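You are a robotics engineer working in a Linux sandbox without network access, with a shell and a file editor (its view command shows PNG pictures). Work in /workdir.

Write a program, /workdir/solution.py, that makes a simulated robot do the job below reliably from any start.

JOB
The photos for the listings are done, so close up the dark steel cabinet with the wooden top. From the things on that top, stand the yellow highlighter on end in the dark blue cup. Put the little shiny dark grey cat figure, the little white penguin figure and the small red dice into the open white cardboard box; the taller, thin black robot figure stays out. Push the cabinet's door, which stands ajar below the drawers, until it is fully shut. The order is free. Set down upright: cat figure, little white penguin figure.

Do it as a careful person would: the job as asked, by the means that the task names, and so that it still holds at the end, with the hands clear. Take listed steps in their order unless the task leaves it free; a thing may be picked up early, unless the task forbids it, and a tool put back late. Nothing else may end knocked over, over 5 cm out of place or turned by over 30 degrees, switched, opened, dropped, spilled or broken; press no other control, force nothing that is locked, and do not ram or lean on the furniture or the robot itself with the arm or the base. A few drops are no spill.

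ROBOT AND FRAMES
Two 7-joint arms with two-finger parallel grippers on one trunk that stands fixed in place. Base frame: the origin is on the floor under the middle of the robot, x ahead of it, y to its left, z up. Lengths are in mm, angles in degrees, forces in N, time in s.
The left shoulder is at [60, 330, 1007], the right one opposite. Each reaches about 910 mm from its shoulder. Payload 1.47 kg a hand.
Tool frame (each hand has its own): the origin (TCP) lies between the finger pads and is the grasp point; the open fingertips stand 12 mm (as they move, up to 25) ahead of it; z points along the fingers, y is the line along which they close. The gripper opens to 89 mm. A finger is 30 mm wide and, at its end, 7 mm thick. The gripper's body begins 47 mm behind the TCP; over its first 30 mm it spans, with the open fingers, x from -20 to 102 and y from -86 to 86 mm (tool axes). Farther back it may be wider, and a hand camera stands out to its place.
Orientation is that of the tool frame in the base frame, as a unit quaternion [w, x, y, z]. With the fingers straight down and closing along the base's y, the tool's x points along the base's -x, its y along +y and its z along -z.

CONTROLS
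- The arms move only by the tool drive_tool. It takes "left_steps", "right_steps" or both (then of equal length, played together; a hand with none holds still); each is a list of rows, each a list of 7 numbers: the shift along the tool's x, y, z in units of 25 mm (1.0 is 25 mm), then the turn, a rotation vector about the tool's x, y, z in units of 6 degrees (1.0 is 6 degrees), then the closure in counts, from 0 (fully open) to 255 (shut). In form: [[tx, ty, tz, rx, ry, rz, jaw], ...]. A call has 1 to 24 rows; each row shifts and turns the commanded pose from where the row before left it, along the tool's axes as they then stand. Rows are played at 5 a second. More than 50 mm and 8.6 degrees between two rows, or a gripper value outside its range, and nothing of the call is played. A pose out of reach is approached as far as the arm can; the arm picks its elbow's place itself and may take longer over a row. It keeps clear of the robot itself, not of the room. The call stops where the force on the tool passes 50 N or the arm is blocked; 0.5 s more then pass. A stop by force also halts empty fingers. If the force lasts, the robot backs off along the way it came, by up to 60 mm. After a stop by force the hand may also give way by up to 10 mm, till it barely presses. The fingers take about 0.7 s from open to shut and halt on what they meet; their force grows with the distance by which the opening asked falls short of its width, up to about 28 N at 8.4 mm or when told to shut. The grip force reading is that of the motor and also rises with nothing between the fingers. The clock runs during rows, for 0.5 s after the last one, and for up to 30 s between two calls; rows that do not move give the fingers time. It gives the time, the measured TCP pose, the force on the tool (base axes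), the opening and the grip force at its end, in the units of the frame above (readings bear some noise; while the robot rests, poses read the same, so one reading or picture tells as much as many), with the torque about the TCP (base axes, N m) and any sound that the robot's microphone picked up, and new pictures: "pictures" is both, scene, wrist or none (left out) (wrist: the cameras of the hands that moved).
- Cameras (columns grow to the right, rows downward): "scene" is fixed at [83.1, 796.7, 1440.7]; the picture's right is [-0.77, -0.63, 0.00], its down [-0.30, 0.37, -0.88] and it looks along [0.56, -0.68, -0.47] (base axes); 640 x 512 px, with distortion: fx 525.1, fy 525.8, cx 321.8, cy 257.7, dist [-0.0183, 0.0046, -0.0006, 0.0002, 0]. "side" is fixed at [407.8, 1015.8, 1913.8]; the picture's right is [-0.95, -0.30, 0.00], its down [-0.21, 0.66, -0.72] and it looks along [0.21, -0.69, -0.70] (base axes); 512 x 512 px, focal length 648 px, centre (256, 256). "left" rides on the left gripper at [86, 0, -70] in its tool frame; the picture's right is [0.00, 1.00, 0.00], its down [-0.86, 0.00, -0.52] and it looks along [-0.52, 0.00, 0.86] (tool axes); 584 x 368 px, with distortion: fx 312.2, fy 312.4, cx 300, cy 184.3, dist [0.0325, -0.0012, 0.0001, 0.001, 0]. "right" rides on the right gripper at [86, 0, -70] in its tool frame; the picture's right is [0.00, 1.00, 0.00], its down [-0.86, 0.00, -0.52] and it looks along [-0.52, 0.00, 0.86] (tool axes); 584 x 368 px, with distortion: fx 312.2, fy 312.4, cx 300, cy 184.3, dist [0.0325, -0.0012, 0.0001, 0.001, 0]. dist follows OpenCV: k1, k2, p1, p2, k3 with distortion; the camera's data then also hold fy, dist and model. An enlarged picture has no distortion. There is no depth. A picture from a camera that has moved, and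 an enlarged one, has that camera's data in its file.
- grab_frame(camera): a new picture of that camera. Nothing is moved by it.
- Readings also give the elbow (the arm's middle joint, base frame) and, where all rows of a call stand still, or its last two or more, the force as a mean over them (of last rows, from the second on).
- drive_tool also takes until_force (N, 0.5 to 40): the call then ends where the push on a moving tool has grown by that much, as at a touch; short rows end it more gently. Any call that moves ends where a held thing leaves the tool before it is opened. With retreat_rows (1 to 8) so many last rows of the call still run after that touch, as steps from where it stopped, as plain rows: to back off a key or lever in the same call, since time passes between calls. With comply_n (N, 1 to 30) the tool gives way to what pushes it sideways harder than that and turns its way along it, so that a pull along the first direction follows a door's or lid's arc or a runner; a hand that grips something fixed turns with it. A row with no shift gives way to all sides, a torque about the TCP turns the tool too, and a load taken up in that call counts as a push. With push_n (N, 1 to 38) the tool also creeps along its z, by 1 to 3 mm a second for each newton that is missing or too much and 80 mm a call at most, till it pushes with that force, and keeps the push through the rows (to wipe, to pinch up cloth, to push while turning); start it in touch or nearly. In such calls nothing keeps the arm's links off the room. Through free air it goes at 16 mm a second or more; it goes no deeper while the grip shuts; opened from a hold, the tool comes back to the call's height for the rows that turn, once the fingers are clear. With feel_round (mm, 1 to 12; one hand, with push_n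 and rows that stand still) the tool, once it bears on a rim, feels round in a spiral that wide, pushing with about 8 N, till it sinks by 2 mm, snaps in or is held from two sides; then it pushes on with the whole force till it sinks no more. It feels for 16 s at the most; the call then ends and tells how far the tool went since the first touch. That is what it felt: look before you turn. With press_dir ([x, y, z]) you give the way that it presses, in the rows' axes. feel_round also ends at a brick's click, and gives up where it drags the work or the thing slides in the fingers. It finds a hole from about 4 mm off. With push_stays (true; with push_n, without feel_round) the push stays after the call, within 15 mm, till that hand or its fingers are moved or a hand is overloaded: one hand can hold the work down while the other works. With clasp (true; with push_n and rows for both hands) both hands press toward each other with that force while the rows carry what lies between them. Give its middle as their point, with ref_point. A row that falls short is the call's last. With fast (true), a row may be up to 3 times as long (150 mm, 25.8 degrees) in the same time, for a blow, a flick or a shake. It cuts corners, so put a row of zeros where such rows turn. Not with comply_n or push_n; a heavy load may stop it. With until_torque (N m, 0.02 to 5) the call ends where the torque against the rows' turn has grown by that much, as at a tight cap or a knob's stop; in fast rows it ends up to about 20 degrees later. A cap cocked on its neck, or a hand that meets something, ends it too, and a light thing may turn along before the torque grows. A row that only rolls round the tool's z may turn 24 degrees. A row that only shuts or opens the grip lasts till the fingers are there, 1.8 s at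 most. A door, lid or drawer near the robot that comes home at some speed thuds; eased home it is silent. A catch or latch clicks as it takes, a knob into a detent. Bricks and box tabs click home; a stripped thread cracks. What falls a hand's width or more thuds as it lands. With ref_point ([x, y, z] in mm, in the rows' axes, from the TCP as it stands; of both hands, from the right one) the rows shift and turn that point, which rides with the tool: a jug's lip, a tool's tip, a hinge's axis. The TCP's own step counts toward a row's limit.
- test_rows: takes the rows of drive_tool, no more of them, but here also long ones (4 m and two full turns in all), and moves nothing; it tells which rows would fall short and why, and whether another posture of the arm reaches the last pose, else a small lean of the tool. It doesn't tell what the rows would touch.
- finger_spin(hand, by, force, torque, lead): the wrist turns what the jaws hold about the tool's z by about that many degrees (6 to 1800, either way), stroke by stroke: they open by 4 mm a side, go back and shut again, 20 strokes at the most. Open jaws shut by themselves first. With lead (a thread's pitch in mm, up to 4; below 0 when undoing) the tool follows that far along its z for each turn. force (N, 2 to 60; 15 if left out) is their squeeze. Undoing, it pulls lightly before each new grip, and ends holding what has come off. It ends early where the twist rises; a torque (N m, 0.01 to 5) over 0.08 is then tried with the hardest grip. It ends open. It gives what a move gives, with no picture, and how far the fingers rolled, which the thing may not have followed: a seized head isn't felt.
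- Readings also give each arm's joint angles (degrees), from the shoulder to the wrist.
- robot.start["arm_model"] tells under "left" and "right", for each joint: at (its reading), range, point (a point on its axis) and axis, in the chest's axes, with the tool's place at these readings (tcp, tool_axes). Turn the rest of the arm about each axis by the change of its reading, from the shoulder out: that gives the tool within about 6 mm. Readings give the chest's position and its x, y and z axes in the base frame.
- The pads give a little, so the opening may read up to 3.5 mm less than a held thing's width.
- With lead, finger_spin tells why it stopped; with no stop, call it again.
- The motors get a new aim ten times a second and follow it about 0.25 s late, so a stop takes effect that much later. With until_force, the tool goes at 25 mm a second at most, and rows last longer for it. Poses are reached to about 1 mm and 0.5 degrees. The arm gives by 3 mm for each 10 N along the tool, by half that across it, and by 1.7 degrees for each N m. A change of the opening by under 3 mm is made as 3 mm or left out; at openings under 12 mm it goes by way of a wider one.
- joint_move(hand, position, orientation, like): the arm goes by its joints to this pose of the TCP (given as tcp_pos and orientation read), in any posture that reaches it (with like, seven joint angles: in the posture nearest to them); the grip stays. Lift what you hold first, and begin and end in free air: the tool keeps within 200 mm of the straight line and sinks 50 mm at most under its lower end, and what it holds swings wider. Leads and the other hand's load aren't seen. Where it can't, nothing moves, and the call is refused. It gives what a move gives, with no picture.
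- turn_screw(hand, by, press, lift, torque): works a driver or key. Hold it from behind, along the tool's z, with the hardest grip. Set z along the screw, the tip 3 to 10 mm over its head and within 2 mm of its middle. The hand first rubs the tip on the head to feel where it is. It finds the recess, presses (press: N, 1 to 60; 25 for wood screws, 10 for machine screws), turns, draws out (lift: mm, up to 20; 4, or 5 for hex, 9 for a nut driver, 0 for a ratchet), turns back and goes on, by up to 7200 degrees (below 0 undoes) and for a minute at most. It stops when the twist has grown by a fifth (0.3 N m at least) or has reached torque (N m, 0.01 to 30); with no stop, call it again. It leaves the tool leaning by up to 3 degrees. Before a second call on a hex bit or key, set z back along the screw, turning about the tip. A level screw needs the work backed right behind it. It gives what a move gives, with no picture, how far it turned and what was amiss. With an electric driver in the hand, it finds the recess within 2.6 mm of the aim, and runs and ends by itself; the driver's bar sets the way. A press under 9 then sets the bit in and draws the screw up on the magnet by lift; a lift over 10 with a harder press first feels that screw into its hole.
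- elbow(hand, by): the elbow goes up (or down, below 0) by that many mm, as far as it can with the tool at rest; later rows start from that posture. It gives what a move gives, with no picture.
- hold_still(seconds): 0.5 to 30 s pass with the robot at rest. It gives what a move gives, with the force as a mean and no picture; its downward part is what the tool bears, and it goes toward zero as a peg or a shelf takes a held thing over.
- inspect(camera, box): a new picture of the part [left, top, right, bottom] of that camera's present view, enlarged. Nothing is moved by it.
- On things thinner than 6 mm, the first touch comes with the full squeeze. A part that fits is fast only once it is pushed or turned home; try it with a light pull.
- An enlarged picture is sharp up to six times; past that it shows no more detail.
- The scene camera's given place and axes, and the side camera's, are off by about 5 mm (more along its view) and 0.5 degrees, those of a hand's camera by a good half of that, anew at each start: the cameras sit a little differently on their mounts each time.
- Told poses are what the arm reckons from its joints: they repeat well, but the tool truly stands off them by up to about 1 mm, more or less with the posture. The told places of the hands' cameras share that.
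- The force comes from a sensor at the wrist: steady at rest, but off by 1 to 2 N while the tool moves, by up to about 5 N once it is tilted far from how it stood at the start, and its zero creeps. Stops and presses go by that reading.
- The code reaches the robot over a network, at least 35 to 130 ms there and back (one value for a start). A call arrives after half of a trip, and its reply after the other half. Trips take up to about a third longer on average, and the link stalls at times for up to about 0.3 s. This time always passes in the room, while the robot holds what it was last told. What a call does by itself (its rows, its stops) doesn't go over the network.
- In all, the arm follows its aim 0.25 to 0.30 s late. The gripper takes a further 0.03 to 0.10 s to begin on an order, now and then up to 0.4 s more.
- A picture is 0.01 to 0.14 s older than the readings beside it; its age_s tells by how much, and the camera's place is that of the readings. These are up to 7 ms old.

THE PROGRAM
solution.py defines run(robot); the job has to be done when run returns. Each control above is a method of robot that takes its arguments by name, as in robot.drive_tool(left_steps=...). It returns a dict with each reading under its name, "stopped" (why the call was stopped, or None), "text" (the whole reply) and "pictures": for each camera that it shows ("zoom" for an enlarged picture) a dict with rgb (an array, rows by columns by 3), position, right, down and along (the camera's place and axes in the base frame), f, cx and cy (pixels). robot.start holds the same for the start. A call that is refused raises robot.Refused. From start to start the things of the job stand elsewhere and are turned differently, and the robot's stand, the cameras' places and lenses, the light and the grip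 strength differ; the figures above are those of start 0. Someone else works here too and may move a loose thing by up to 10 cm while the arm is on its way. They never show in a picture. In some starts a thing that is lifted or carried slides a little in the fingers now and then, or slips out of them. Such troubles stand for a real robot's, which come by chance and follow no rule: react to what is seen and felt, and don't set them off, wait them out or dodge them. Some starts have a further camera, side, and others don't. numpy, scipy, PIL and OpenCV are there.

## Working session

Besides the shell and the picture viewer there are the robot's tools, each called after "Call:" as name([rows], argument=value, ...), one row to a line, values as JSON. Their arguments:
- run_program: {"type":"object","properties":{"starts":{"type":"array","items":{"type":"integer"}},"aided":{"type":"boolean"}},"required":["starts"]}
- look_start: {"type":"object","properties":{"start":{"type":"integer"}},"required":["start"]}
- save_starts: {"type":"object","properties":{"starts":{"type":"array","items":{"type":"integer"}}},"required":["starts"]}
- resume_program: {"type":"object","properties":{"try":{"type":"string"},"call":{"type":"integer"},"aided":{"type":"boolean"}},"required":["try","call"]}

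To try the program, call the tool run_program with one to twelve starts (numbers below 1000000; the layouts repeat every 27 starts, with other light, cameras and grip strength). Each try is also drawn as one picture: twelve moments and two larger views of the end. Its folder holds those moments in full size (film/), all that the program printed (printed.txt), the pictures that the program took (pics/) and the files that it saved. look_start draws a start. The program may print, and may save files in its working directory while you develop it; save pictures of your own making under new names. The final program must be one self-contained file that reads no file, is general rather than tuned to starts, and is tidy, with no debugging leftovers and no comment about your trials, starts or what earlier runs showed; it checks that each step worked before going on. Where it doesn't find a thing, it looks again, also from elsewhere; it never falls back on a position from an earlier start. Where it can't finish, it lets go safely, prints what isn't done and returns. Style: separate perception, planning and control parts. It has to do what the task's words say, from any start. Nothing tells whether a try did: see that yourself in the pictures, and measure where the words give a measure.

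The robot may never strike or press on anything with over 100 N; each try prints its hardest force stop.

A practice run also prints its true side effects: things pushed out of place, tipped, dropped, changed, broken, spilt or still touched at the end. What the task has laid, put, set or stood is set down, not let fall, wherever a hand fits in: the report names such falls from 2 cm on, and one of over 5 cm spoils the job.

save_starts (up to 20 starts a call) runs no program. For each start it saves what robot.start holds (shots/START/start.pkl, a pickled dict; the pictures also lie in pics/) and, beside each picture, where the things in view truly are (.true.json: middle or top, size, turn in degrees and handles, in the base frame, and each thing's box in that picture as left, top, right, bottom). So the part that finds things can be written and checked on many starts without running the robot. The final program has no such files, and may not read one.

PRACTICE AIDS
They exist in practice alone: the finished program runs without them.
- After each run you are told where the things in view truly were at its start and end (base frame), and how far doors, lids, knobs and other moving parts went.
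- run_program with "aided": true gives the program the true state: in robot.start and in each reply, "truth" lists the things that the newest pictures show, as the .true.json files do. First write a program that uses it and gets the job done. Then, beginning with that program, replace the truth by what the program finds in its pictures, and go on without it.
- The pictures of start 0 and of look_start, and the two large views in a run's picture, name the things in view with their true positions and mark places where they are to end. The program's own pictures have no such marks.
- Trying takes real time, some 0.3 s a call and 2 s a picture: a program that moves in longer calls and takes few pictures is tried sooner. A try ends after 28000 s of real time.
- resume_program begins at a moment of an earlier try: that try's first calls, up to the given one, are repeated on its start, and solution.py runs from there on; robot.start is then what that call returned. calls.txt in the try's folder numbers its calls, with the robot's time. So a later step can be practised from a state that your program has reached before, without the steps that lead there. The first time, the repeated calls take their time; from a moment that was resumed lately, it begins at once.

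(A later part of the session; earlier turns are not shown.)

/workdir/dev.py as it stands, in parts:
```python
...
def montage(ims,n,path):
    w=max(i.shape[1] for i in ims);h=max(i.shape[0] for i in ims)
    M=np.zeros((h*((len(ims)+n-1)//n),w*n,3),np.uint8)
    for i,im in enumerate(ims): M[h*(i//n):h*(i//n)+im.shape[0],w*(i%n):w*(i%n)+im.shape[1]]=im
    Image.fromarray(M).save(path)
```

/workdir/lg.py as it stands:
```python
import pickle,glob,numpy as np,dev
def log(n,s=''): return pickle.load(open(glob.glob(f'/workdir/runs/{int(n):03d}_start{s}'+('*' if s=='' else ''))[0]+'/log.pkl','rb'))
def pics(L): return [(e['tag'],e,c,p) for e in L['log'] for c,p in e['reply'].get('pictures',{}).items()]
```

View /workdir/v/surv.png

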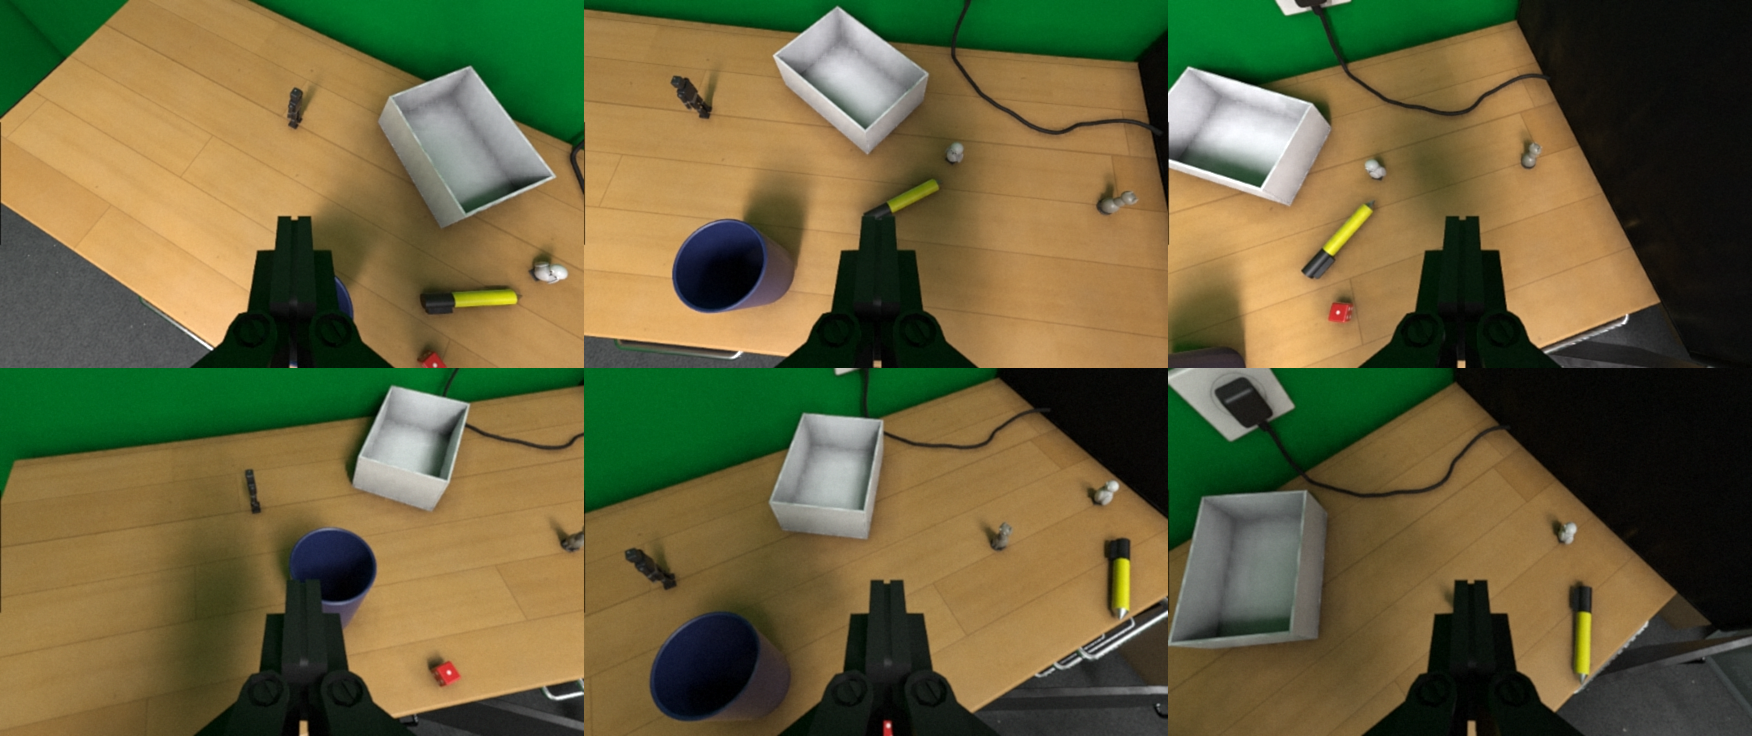

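```bash
cd /workdir && cat > t9.py <<'E'
import lg,dev,cv2
ims=[]
for n,s in ((8,1),(8,13)):
    L=lg.log(n,s)
    P=[(t,p) for t,e,c,p in lg.pics(L) if t.startswith('take') and c in('left','right')]
    print([t for t,p in P])
    seen={}
    for t,p in P:
        seen.setdefault(t,[]).append(p['rgb'])
    for t,v in seen.items(): ims+=v[:2]
dev.montage([cv2.resize(i,None,fx=.8,fy=.8,interpolation=cv2.INTER_AREA) for i in ims[:16]],4,'v/take.png')
E
python3 t9.py
```

```text
['take highlighter', 'take highlighter', 'take dice', 'take dice', 'take penguin figure', 'take penguin figure', 'take cat figure', 'take cat figure']
['take highlighter', 'take highlighter', 'take dice', 'take dice', 'take penguin figure', 'take penguin figure']
```

View /workdir/v/take.png

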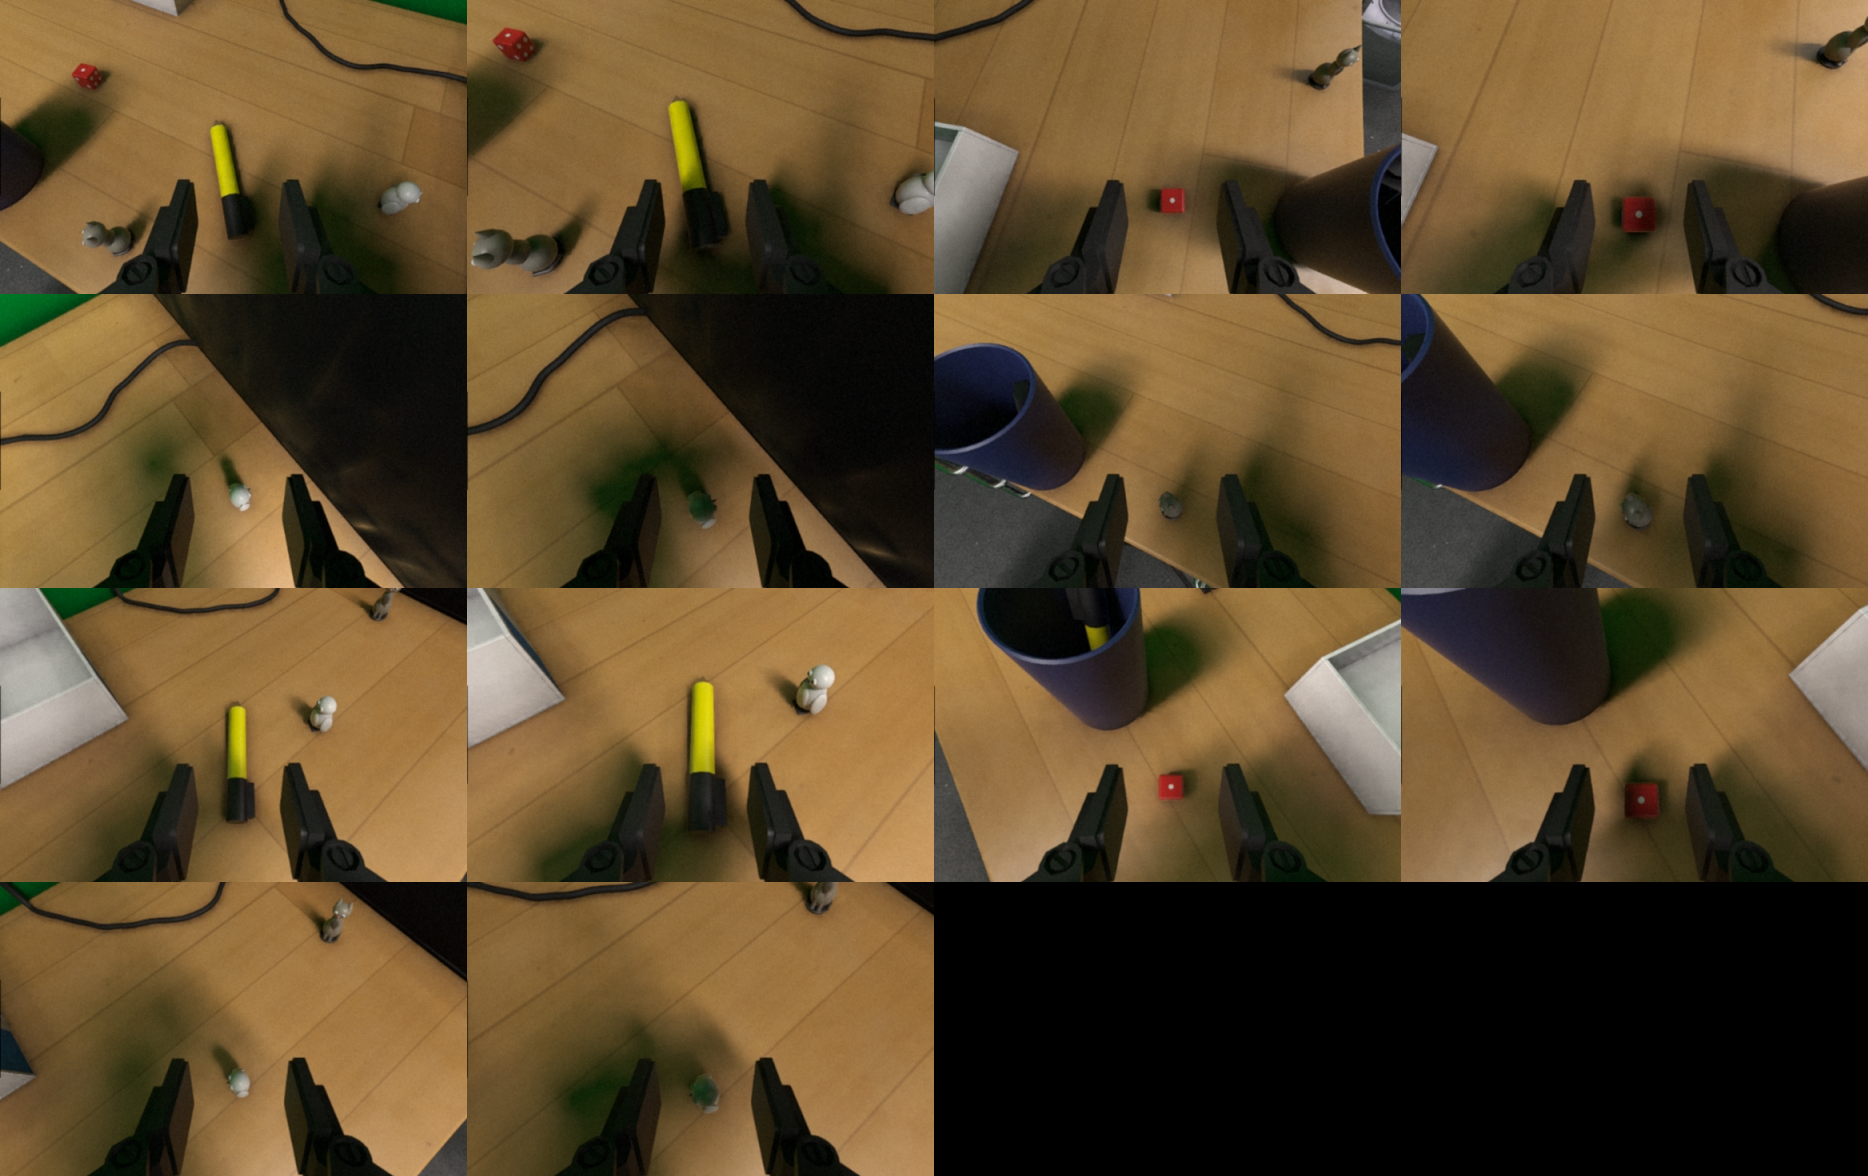

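```bash
cd /workdir && python3 -c "import matplotlib; print(matplotlib.__version__)"; cat > t9.py <<'E'
import lg,dev,cv2,numpy as np
ims=[]
def ev(rgb):
    f=cv2.GaussianBlur(rgb.astype(np.float32),(0,0),0.8)+6
    R,G,B=f.transpose(2,0,1)
    wood=(R>1.12*G)&(R<1.7*G)&(G>1.2*B)&(R>70)
    m=np.median(f[wood],0)
    a=np.log(B/R)-np.log(m[2]/m[0]); b=np.log(G/R)-np.log(m[1]/m[0]); l=np.log(f.sum(2)/m.sum())
    return a,b,l,m
rows=[]
for n,s,tag,i in ((8,1,'take penguin figure',1),(8,1,'take cat figure',1),(8,13,'take highlighter',1),(8,13,'take dice',1),(8,2,'survey',2)):
    L=lg.log(n,s)
    p=[p for t,e,c,p in lg.pics(L) if t==tag and c in('left','right')][i]
    a,b,l,m=ev(p['rgb']);print(m)
    cm=lambda x:cv2.applyColorMap(np.clip(x*255,0,255).astype(np.uint8),cv2.COLORMAP_JET)[...,::-1]
    ims+=[p['rgb'],cm((a+.5)/1.5),cm((b+.5)/1.5),cm((l+2)/2.5)]
dev.montage([cv2.resize(i,None,fx=.75,fy=.75,interpolation=cv2.INTER_AREA) for i in ims],4,'v/ev.png')
E
python3 t9.py
```

```text
[126.552765  98.92538   57.025337]
[145.60179  111.172356  64.42148 ]
[170.17477 128.74406  73.62036]
[142.39688  108.103615  64.144684]
[174.8483  135.41022  83.61185]Traceback (most recent call last):
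  File "<string>", line 1, in <module>
    import matplotlib; print(matplotlib.__version__)
    ^^^^^^^^^^^^^^^^^
ModuleNotFoundError: No module named 'matplotlib'
```

View /workdir/v/ev.png

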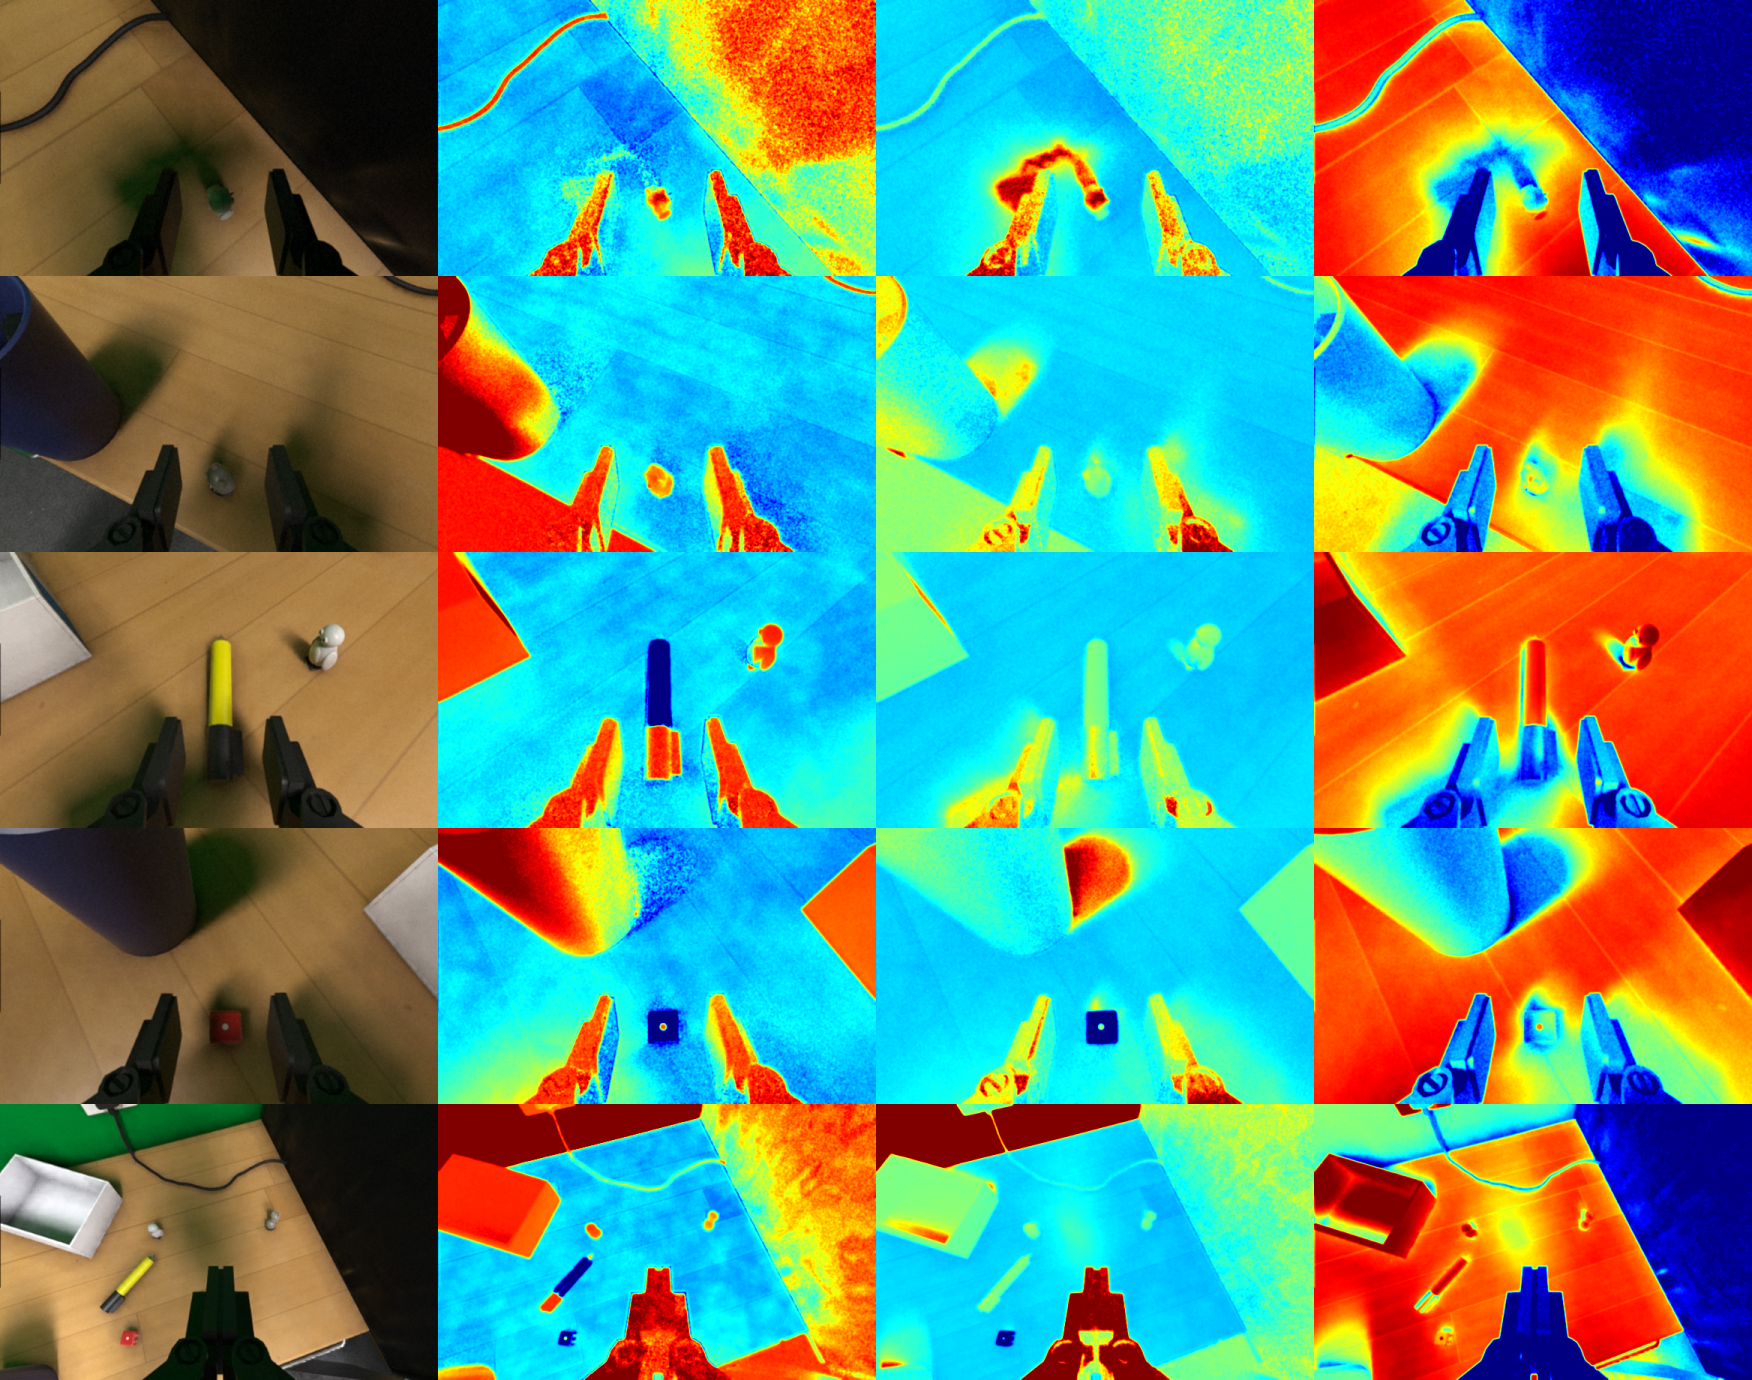

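```bash
cd /workdir && cat > t9.py <<'E'
import lg,numpy as np
np.set_printoptions(precision=1,suppress=True,linewidth=170)
for n,s in ((7,0),(8,1),(8,2),(8,6),(8,8),(8,13),(8,16)):
    L=lg.log(n,s)['log']
    for i,e in enumerate(L):
        st=e['reply'].get('stopped')
        if st and 'left the tool' in st and e['control']=='drive_tool':
            h='left' if 'left_steps' in e['args'] else 'right'
            p=L[i-1]['reply']
            print(s,e['tag'],st[:150],len(e['args'][h+'_steps']),'rise',np.array(e['reply'][h+'_tcp_pos'])-p[h+'_tcp_pos'],'dt',round(e['reply']['clock']-p['clock'],1),'w',p[h+'_gripper_width'],p[h+'_grip_force'],e['reply'].get('heard'))
    print(s,[ (e['tag'][:8],e['reply'][('left' if 'left_steps' in e['args'] else 'right')+'_grip_force']) for e in L if e['control']=='drive_tool' and e['tag'].startswith('take') and e['args'].get('left_steps',e['args'].get('right_steps'))[0][6]==255])
E
python3 t9.py; ls runs/008_start6; cat runs/008_start6/printed.txt | head; ls runs/008_start2
```

```text
0 []
1 [('take hig', 27.6), ('take hig', 27.7), ('take dic', 28.6), ('take dic', 27.7), ('take pen', 27.4), ('take pen', 27.9), ('take cat', 27.7), ('take cat', 28.2)]
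2 take cat figure stopped in row 9 (left hand): the held thing left the tool; the commanded pose is now the measured one 9 rise [ 3.7  4.5 74.1] dt 2.6 w 18.2 22.3 None
2 [('take hig', 22.3), ('take hig', 22.0), ('take dic', 21.9), ('take dic', 22.4), ('take pen', 21.6), ('take pen', 21.6), ('take cat', 22.3), ('take cat', 18.0)]
6 take highlighter stopped in row 6 (left hand): the held thing left the tool; the commanded pose is now the measured one 9 rise [ 0.3 12.8 47.2] dt 1.8 w 22.4 28.0 None
6 take highlighter stopped in row 7 (right hand): the held thing left the tool; the commanded pose is now the measured one 9 rise [  0.1 -12.3  61.2] dt 2.0 w 22.4 28.0 None
6 [('take hig', 28.0), ('take hig', 22.8), ('take hig', 27.6), ('take hig', 28.2), ('take hig', 22.7), ('take hig', 28.0), ('take hig', 21.3), ('take hig', 27.5), ('take hig', 28.0), ('take dic', 28.1), ('take dic', 28.1), ('take pen', 27.0), ('take pen', 27.8)]
8 [('take hig', 27.6), ('take hig', 27.9), ('take dic', 28.2), ('take dic', 27.7)]
13 [('take hig', 28.3), ('take hig', 28.1), ('take dic', 27.4), ('take dic', 27.7), ('take pen', 27.6), ('take pen', 27.7)]
16 take cat figure stopped in row 8 (left hand): the held thing left the tool; the commanded pose is now the measured one 9 rise [ 0.9  1.1 69.5] dt 2.0 w 18.5 27.8 None
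16 [('take hig', 27.8), ('take hig', 27.4), ('take dic', 28.4), ('take dic', 27.8), ('take pen', 27.6), ('take pen', 28.3), ('take cat', 27.8), ('take cat', 22.0), ('take cat', 20.4), ('take cat', 20.2), ('take cat', 22.3), ('take cat', 22.0), ('take cat', 28.1), ('take cat', 28.0), ('take cat', 22.7), ('take cat', 22.7), ('take cat', 22.7), ('take cat', 22.4), ('take cat', 22.3), ('take cat', 22.4)]
calls.txt
film
film.png
log.pkl
notes.txt
pics
printed.txt
solution.py
calls.txt
film
film.png
log.pkl
notes.txt
pics
printed.txt
solution.py
```

```bash
cd /workdir && cat > t9.py <<'E'
import lg,dev,cv2
ims=[]
for n,s in ((7,0),(8,1),(8,2),(8,6),(8,13),(8,16)):
    L=lg.log(n,s)
    P=[(t,p) for t,e,c,p in lg.pics(L) if t=='inbox' and c=='zoom']
    if P: ims.append(P[-1][1]['rgb']);print(s,P[-1][1]['rgb'].shape,P[-1][1]['f'])
    P=[(t,p) for t,e,c,p in lg.pics(L) if t.startswith('left') and 'fig' in t and c!='zoom']
    if P: ims.append(P[-1][1]['rgb'])
dev.montage([cv2.resize(i,None,fx=400/max(i.shape[0],400),fy=400/max(i.shape[0],400),interpolation=cv2.INTER_AREA) for i in ims[:12]],3,'v/inbox.png')
E
python3 t9.py
```

```text
1 (372, 584, 3) 486.9
2 (372, 584, 3) 486.7
6 (372, 584, 3) 486.7
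13 (372, 584, 3) 486.9
16 (372, 584, 3) 488.8
```

View /workdir/v/inbox.png

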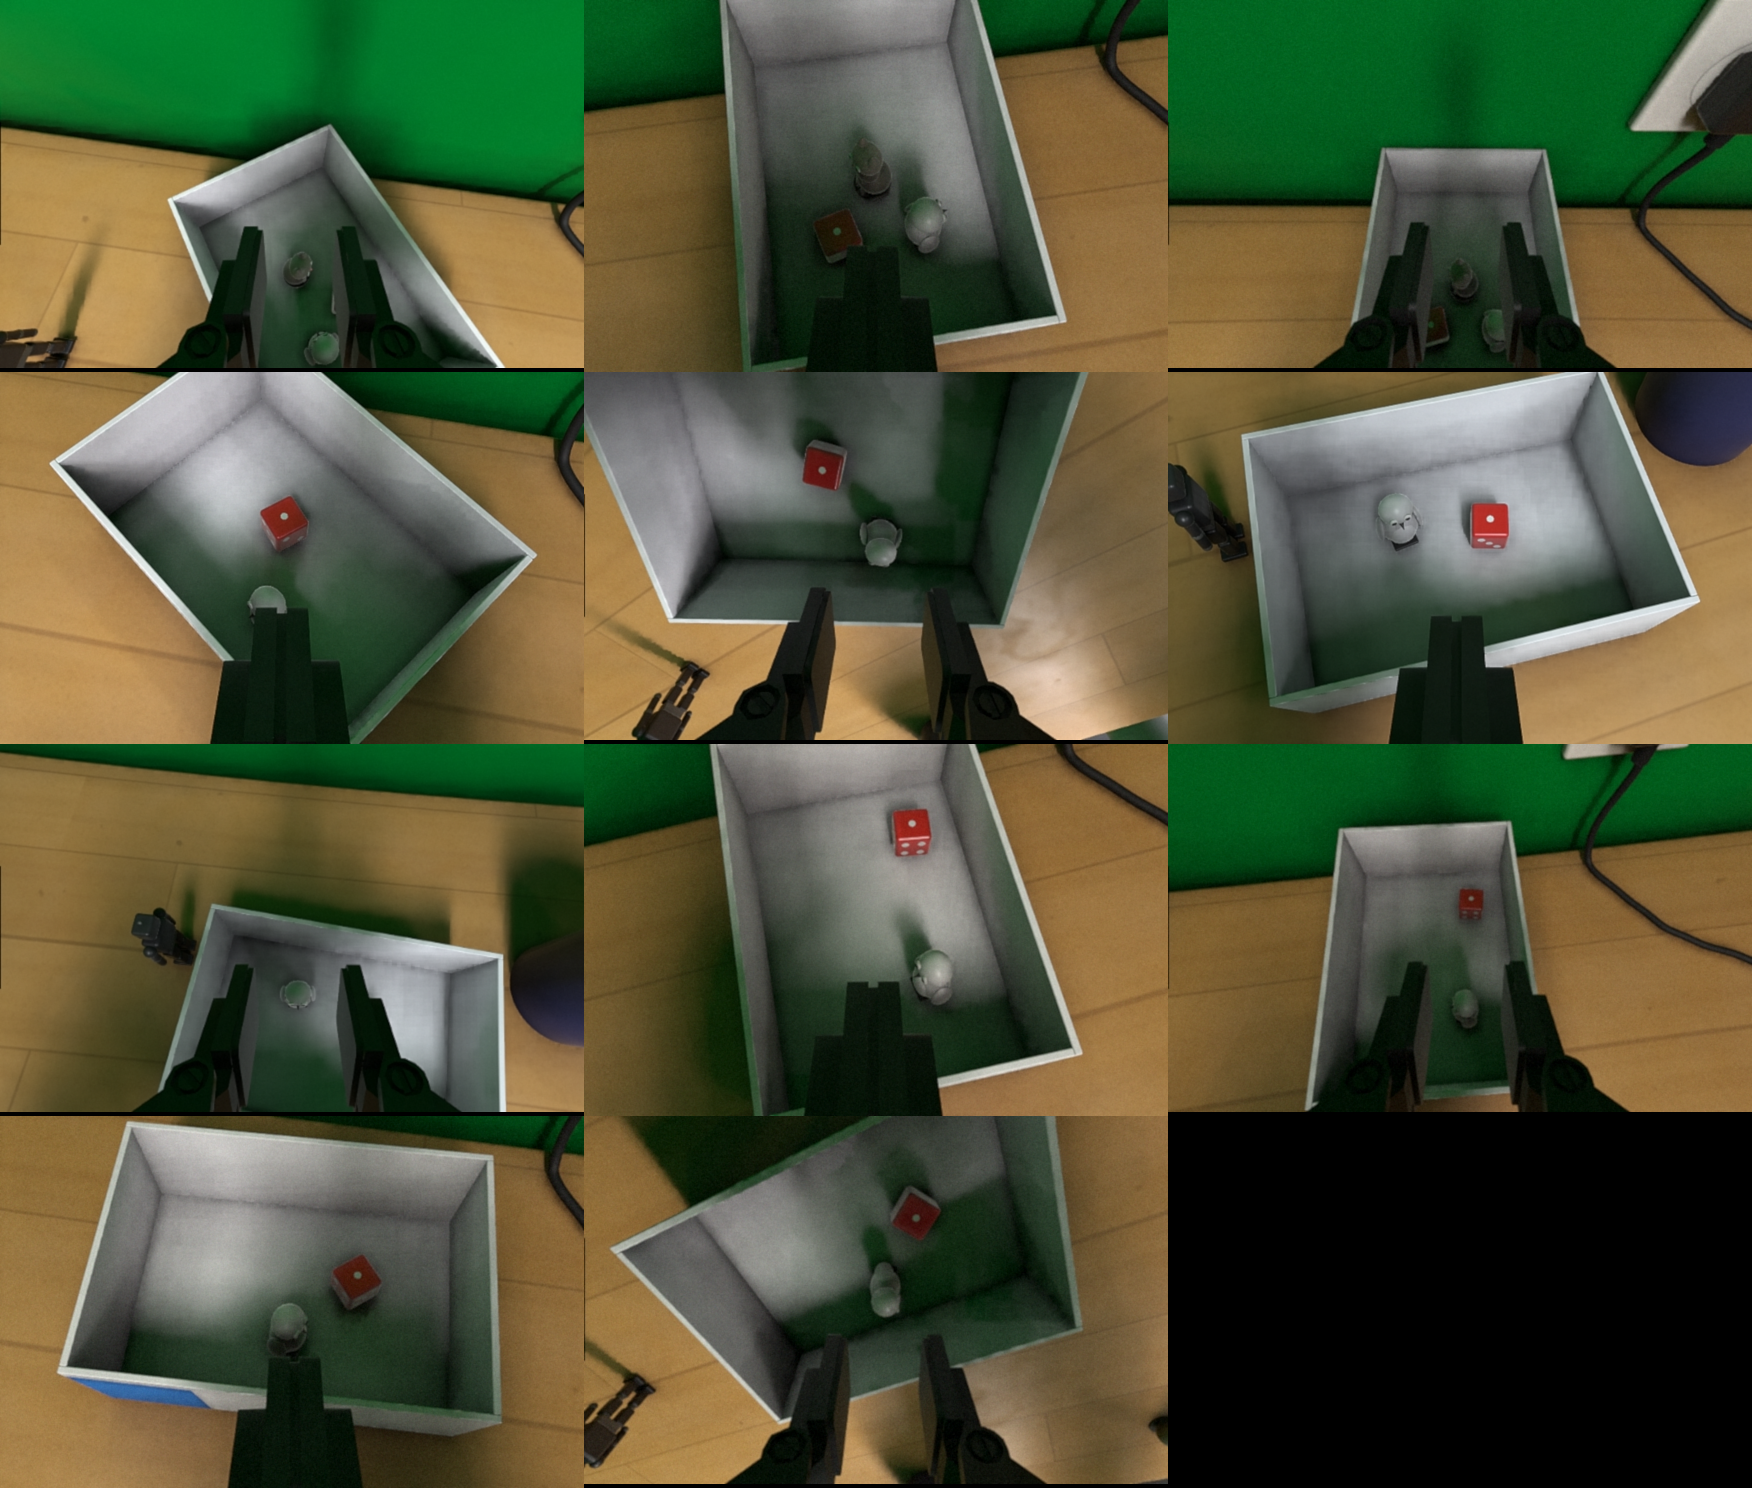

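```bash
cd /workdir && cat > t9.py <<'E'
import lg,dev,cv2,numpy as np
ims=[]
for n,s in ((8,1),(8,2),(8,8),(8,16)):
    L=lg.log(n,s)
    for tag,cam in (('doorview',('left',)),('door top',('left','right')),('door left',('left','right')),('door left',('scene',))):
        P=[(t,p) for t,e,c,p in lg.pics(L) if t==tag and c in cam]
        im=P[-1][1]['rgb'];im=(255*(im/255.)**.7).astype(np.uint8)
        ims.append(cv2.resize(im,None,fx=300/im.shape[0],fy=300/im.shape[0],interpolation=cv2.INTER_AREA))
dev.montage(ims,4,'v/door.png')
E
python3 t9.py
```

```text
Traceback (most recent call last):
  File "/workdir/t9.py", line 7, in <module>
    im=P[-1][1]['rgb'];im=(255*(im/255.)**.7).astype(np.uint8)
       ~^^^^
IndexError: list index out of range
```

View /workdir/v/door.png

```text
The path /workdir/v/door.png does not exist. Please provide a valid path.
```

```bash
cd /workdir && sed -i 's/^        im=P\[-1\]/        if not P: P=[(0,dict(rgb=np.zeros((368,584,3),np.uint8)))];print(s,tag)\n        im=P[-1]/' t9.py && python3 t9.py
```

```text
2 door top
2 door left
2 door left
16 door left
16 door left
```

View /workdir/v/door.png

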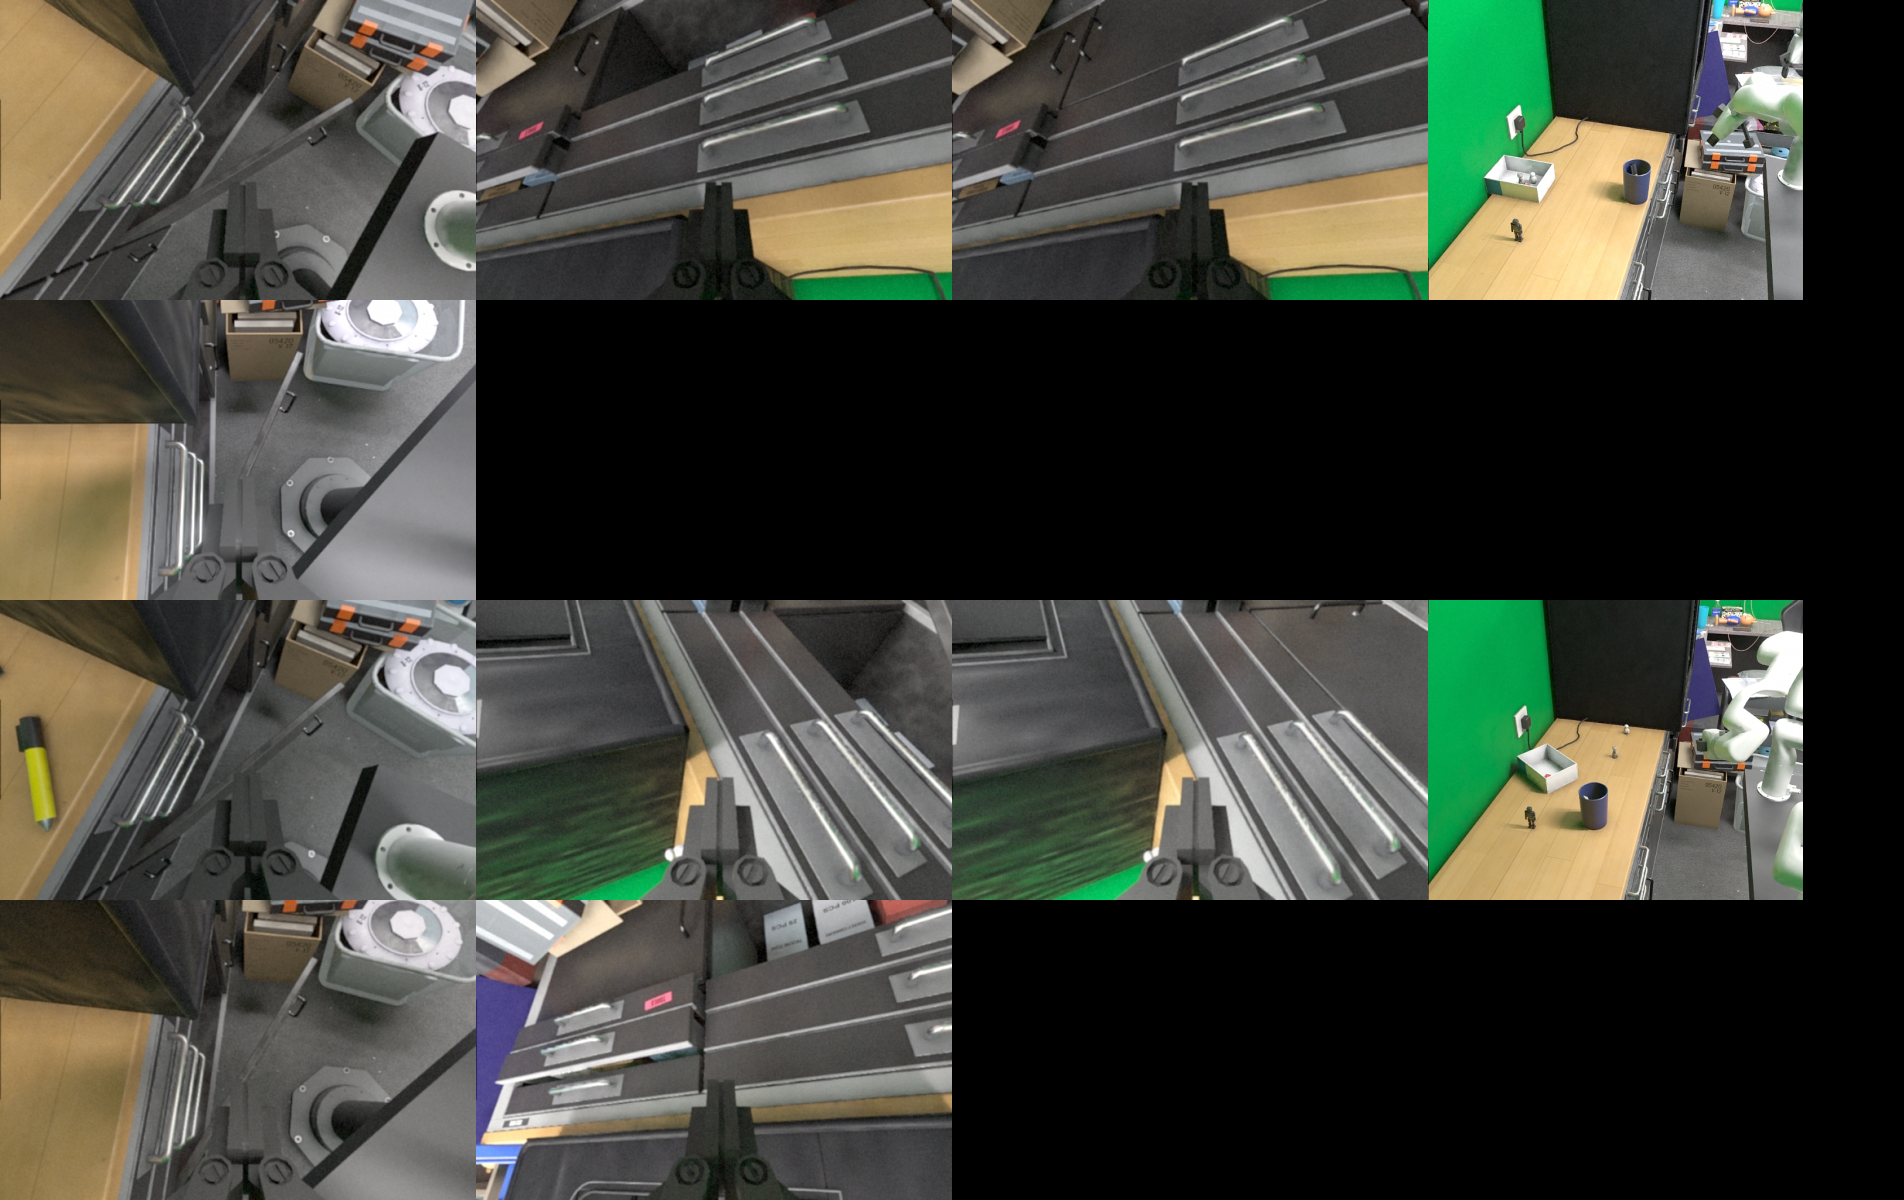

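```bash
cd /workdir && cat > t9.py <<'E'
import lg,dev,cv2,numpy as np
ims=[]
def rough(rgb,s):
    g=np.sqrt(rgb.astype(np.float32).mean(2)+4)
    b=cv2.GaussianBlur(g,(0,0),s)
    xx,yy,xy=[cv2.Sobel(b,-1,*d,ksize=3) for d in ((2,0),(0,2),(1,1))]
    h=np.sqrt(xx**2+yy**2+2*xy**2)
    h=cv2.GaussianBlur(h,(0,0),s)
    return h/np.median(h)
for n,s in ((8,1),(8,2),(8,6),(8,16)):
    L=lg.log(n,s)
    P=[(t,p) for t,e,c,p in lg.pics(L) if t=='inbox' and c=='zoom'][-1:]+[(t,p) for t,e,c,p in lg.pics(L) if t.startswith('left') and 'fig' in t and c!='zoom'][-1:]
    for t,p in P:
        r=rough(p['rgb'],1.2)
        ims+=[p['rgb'],cv2.applyColorMap(np.clip(np.log2(r)/4*255,0,255).astype(np.uint8),cv2.COLORMAP_JET)[...,::-1]]
dev.montage([cv2.resize(i,None,fx=.8,fy=.8,interpolation=cv2.INTER_AREA) for i in ims],4,'v/inbox.png')
E
python3 t9.py
```

```text
(no output)
```

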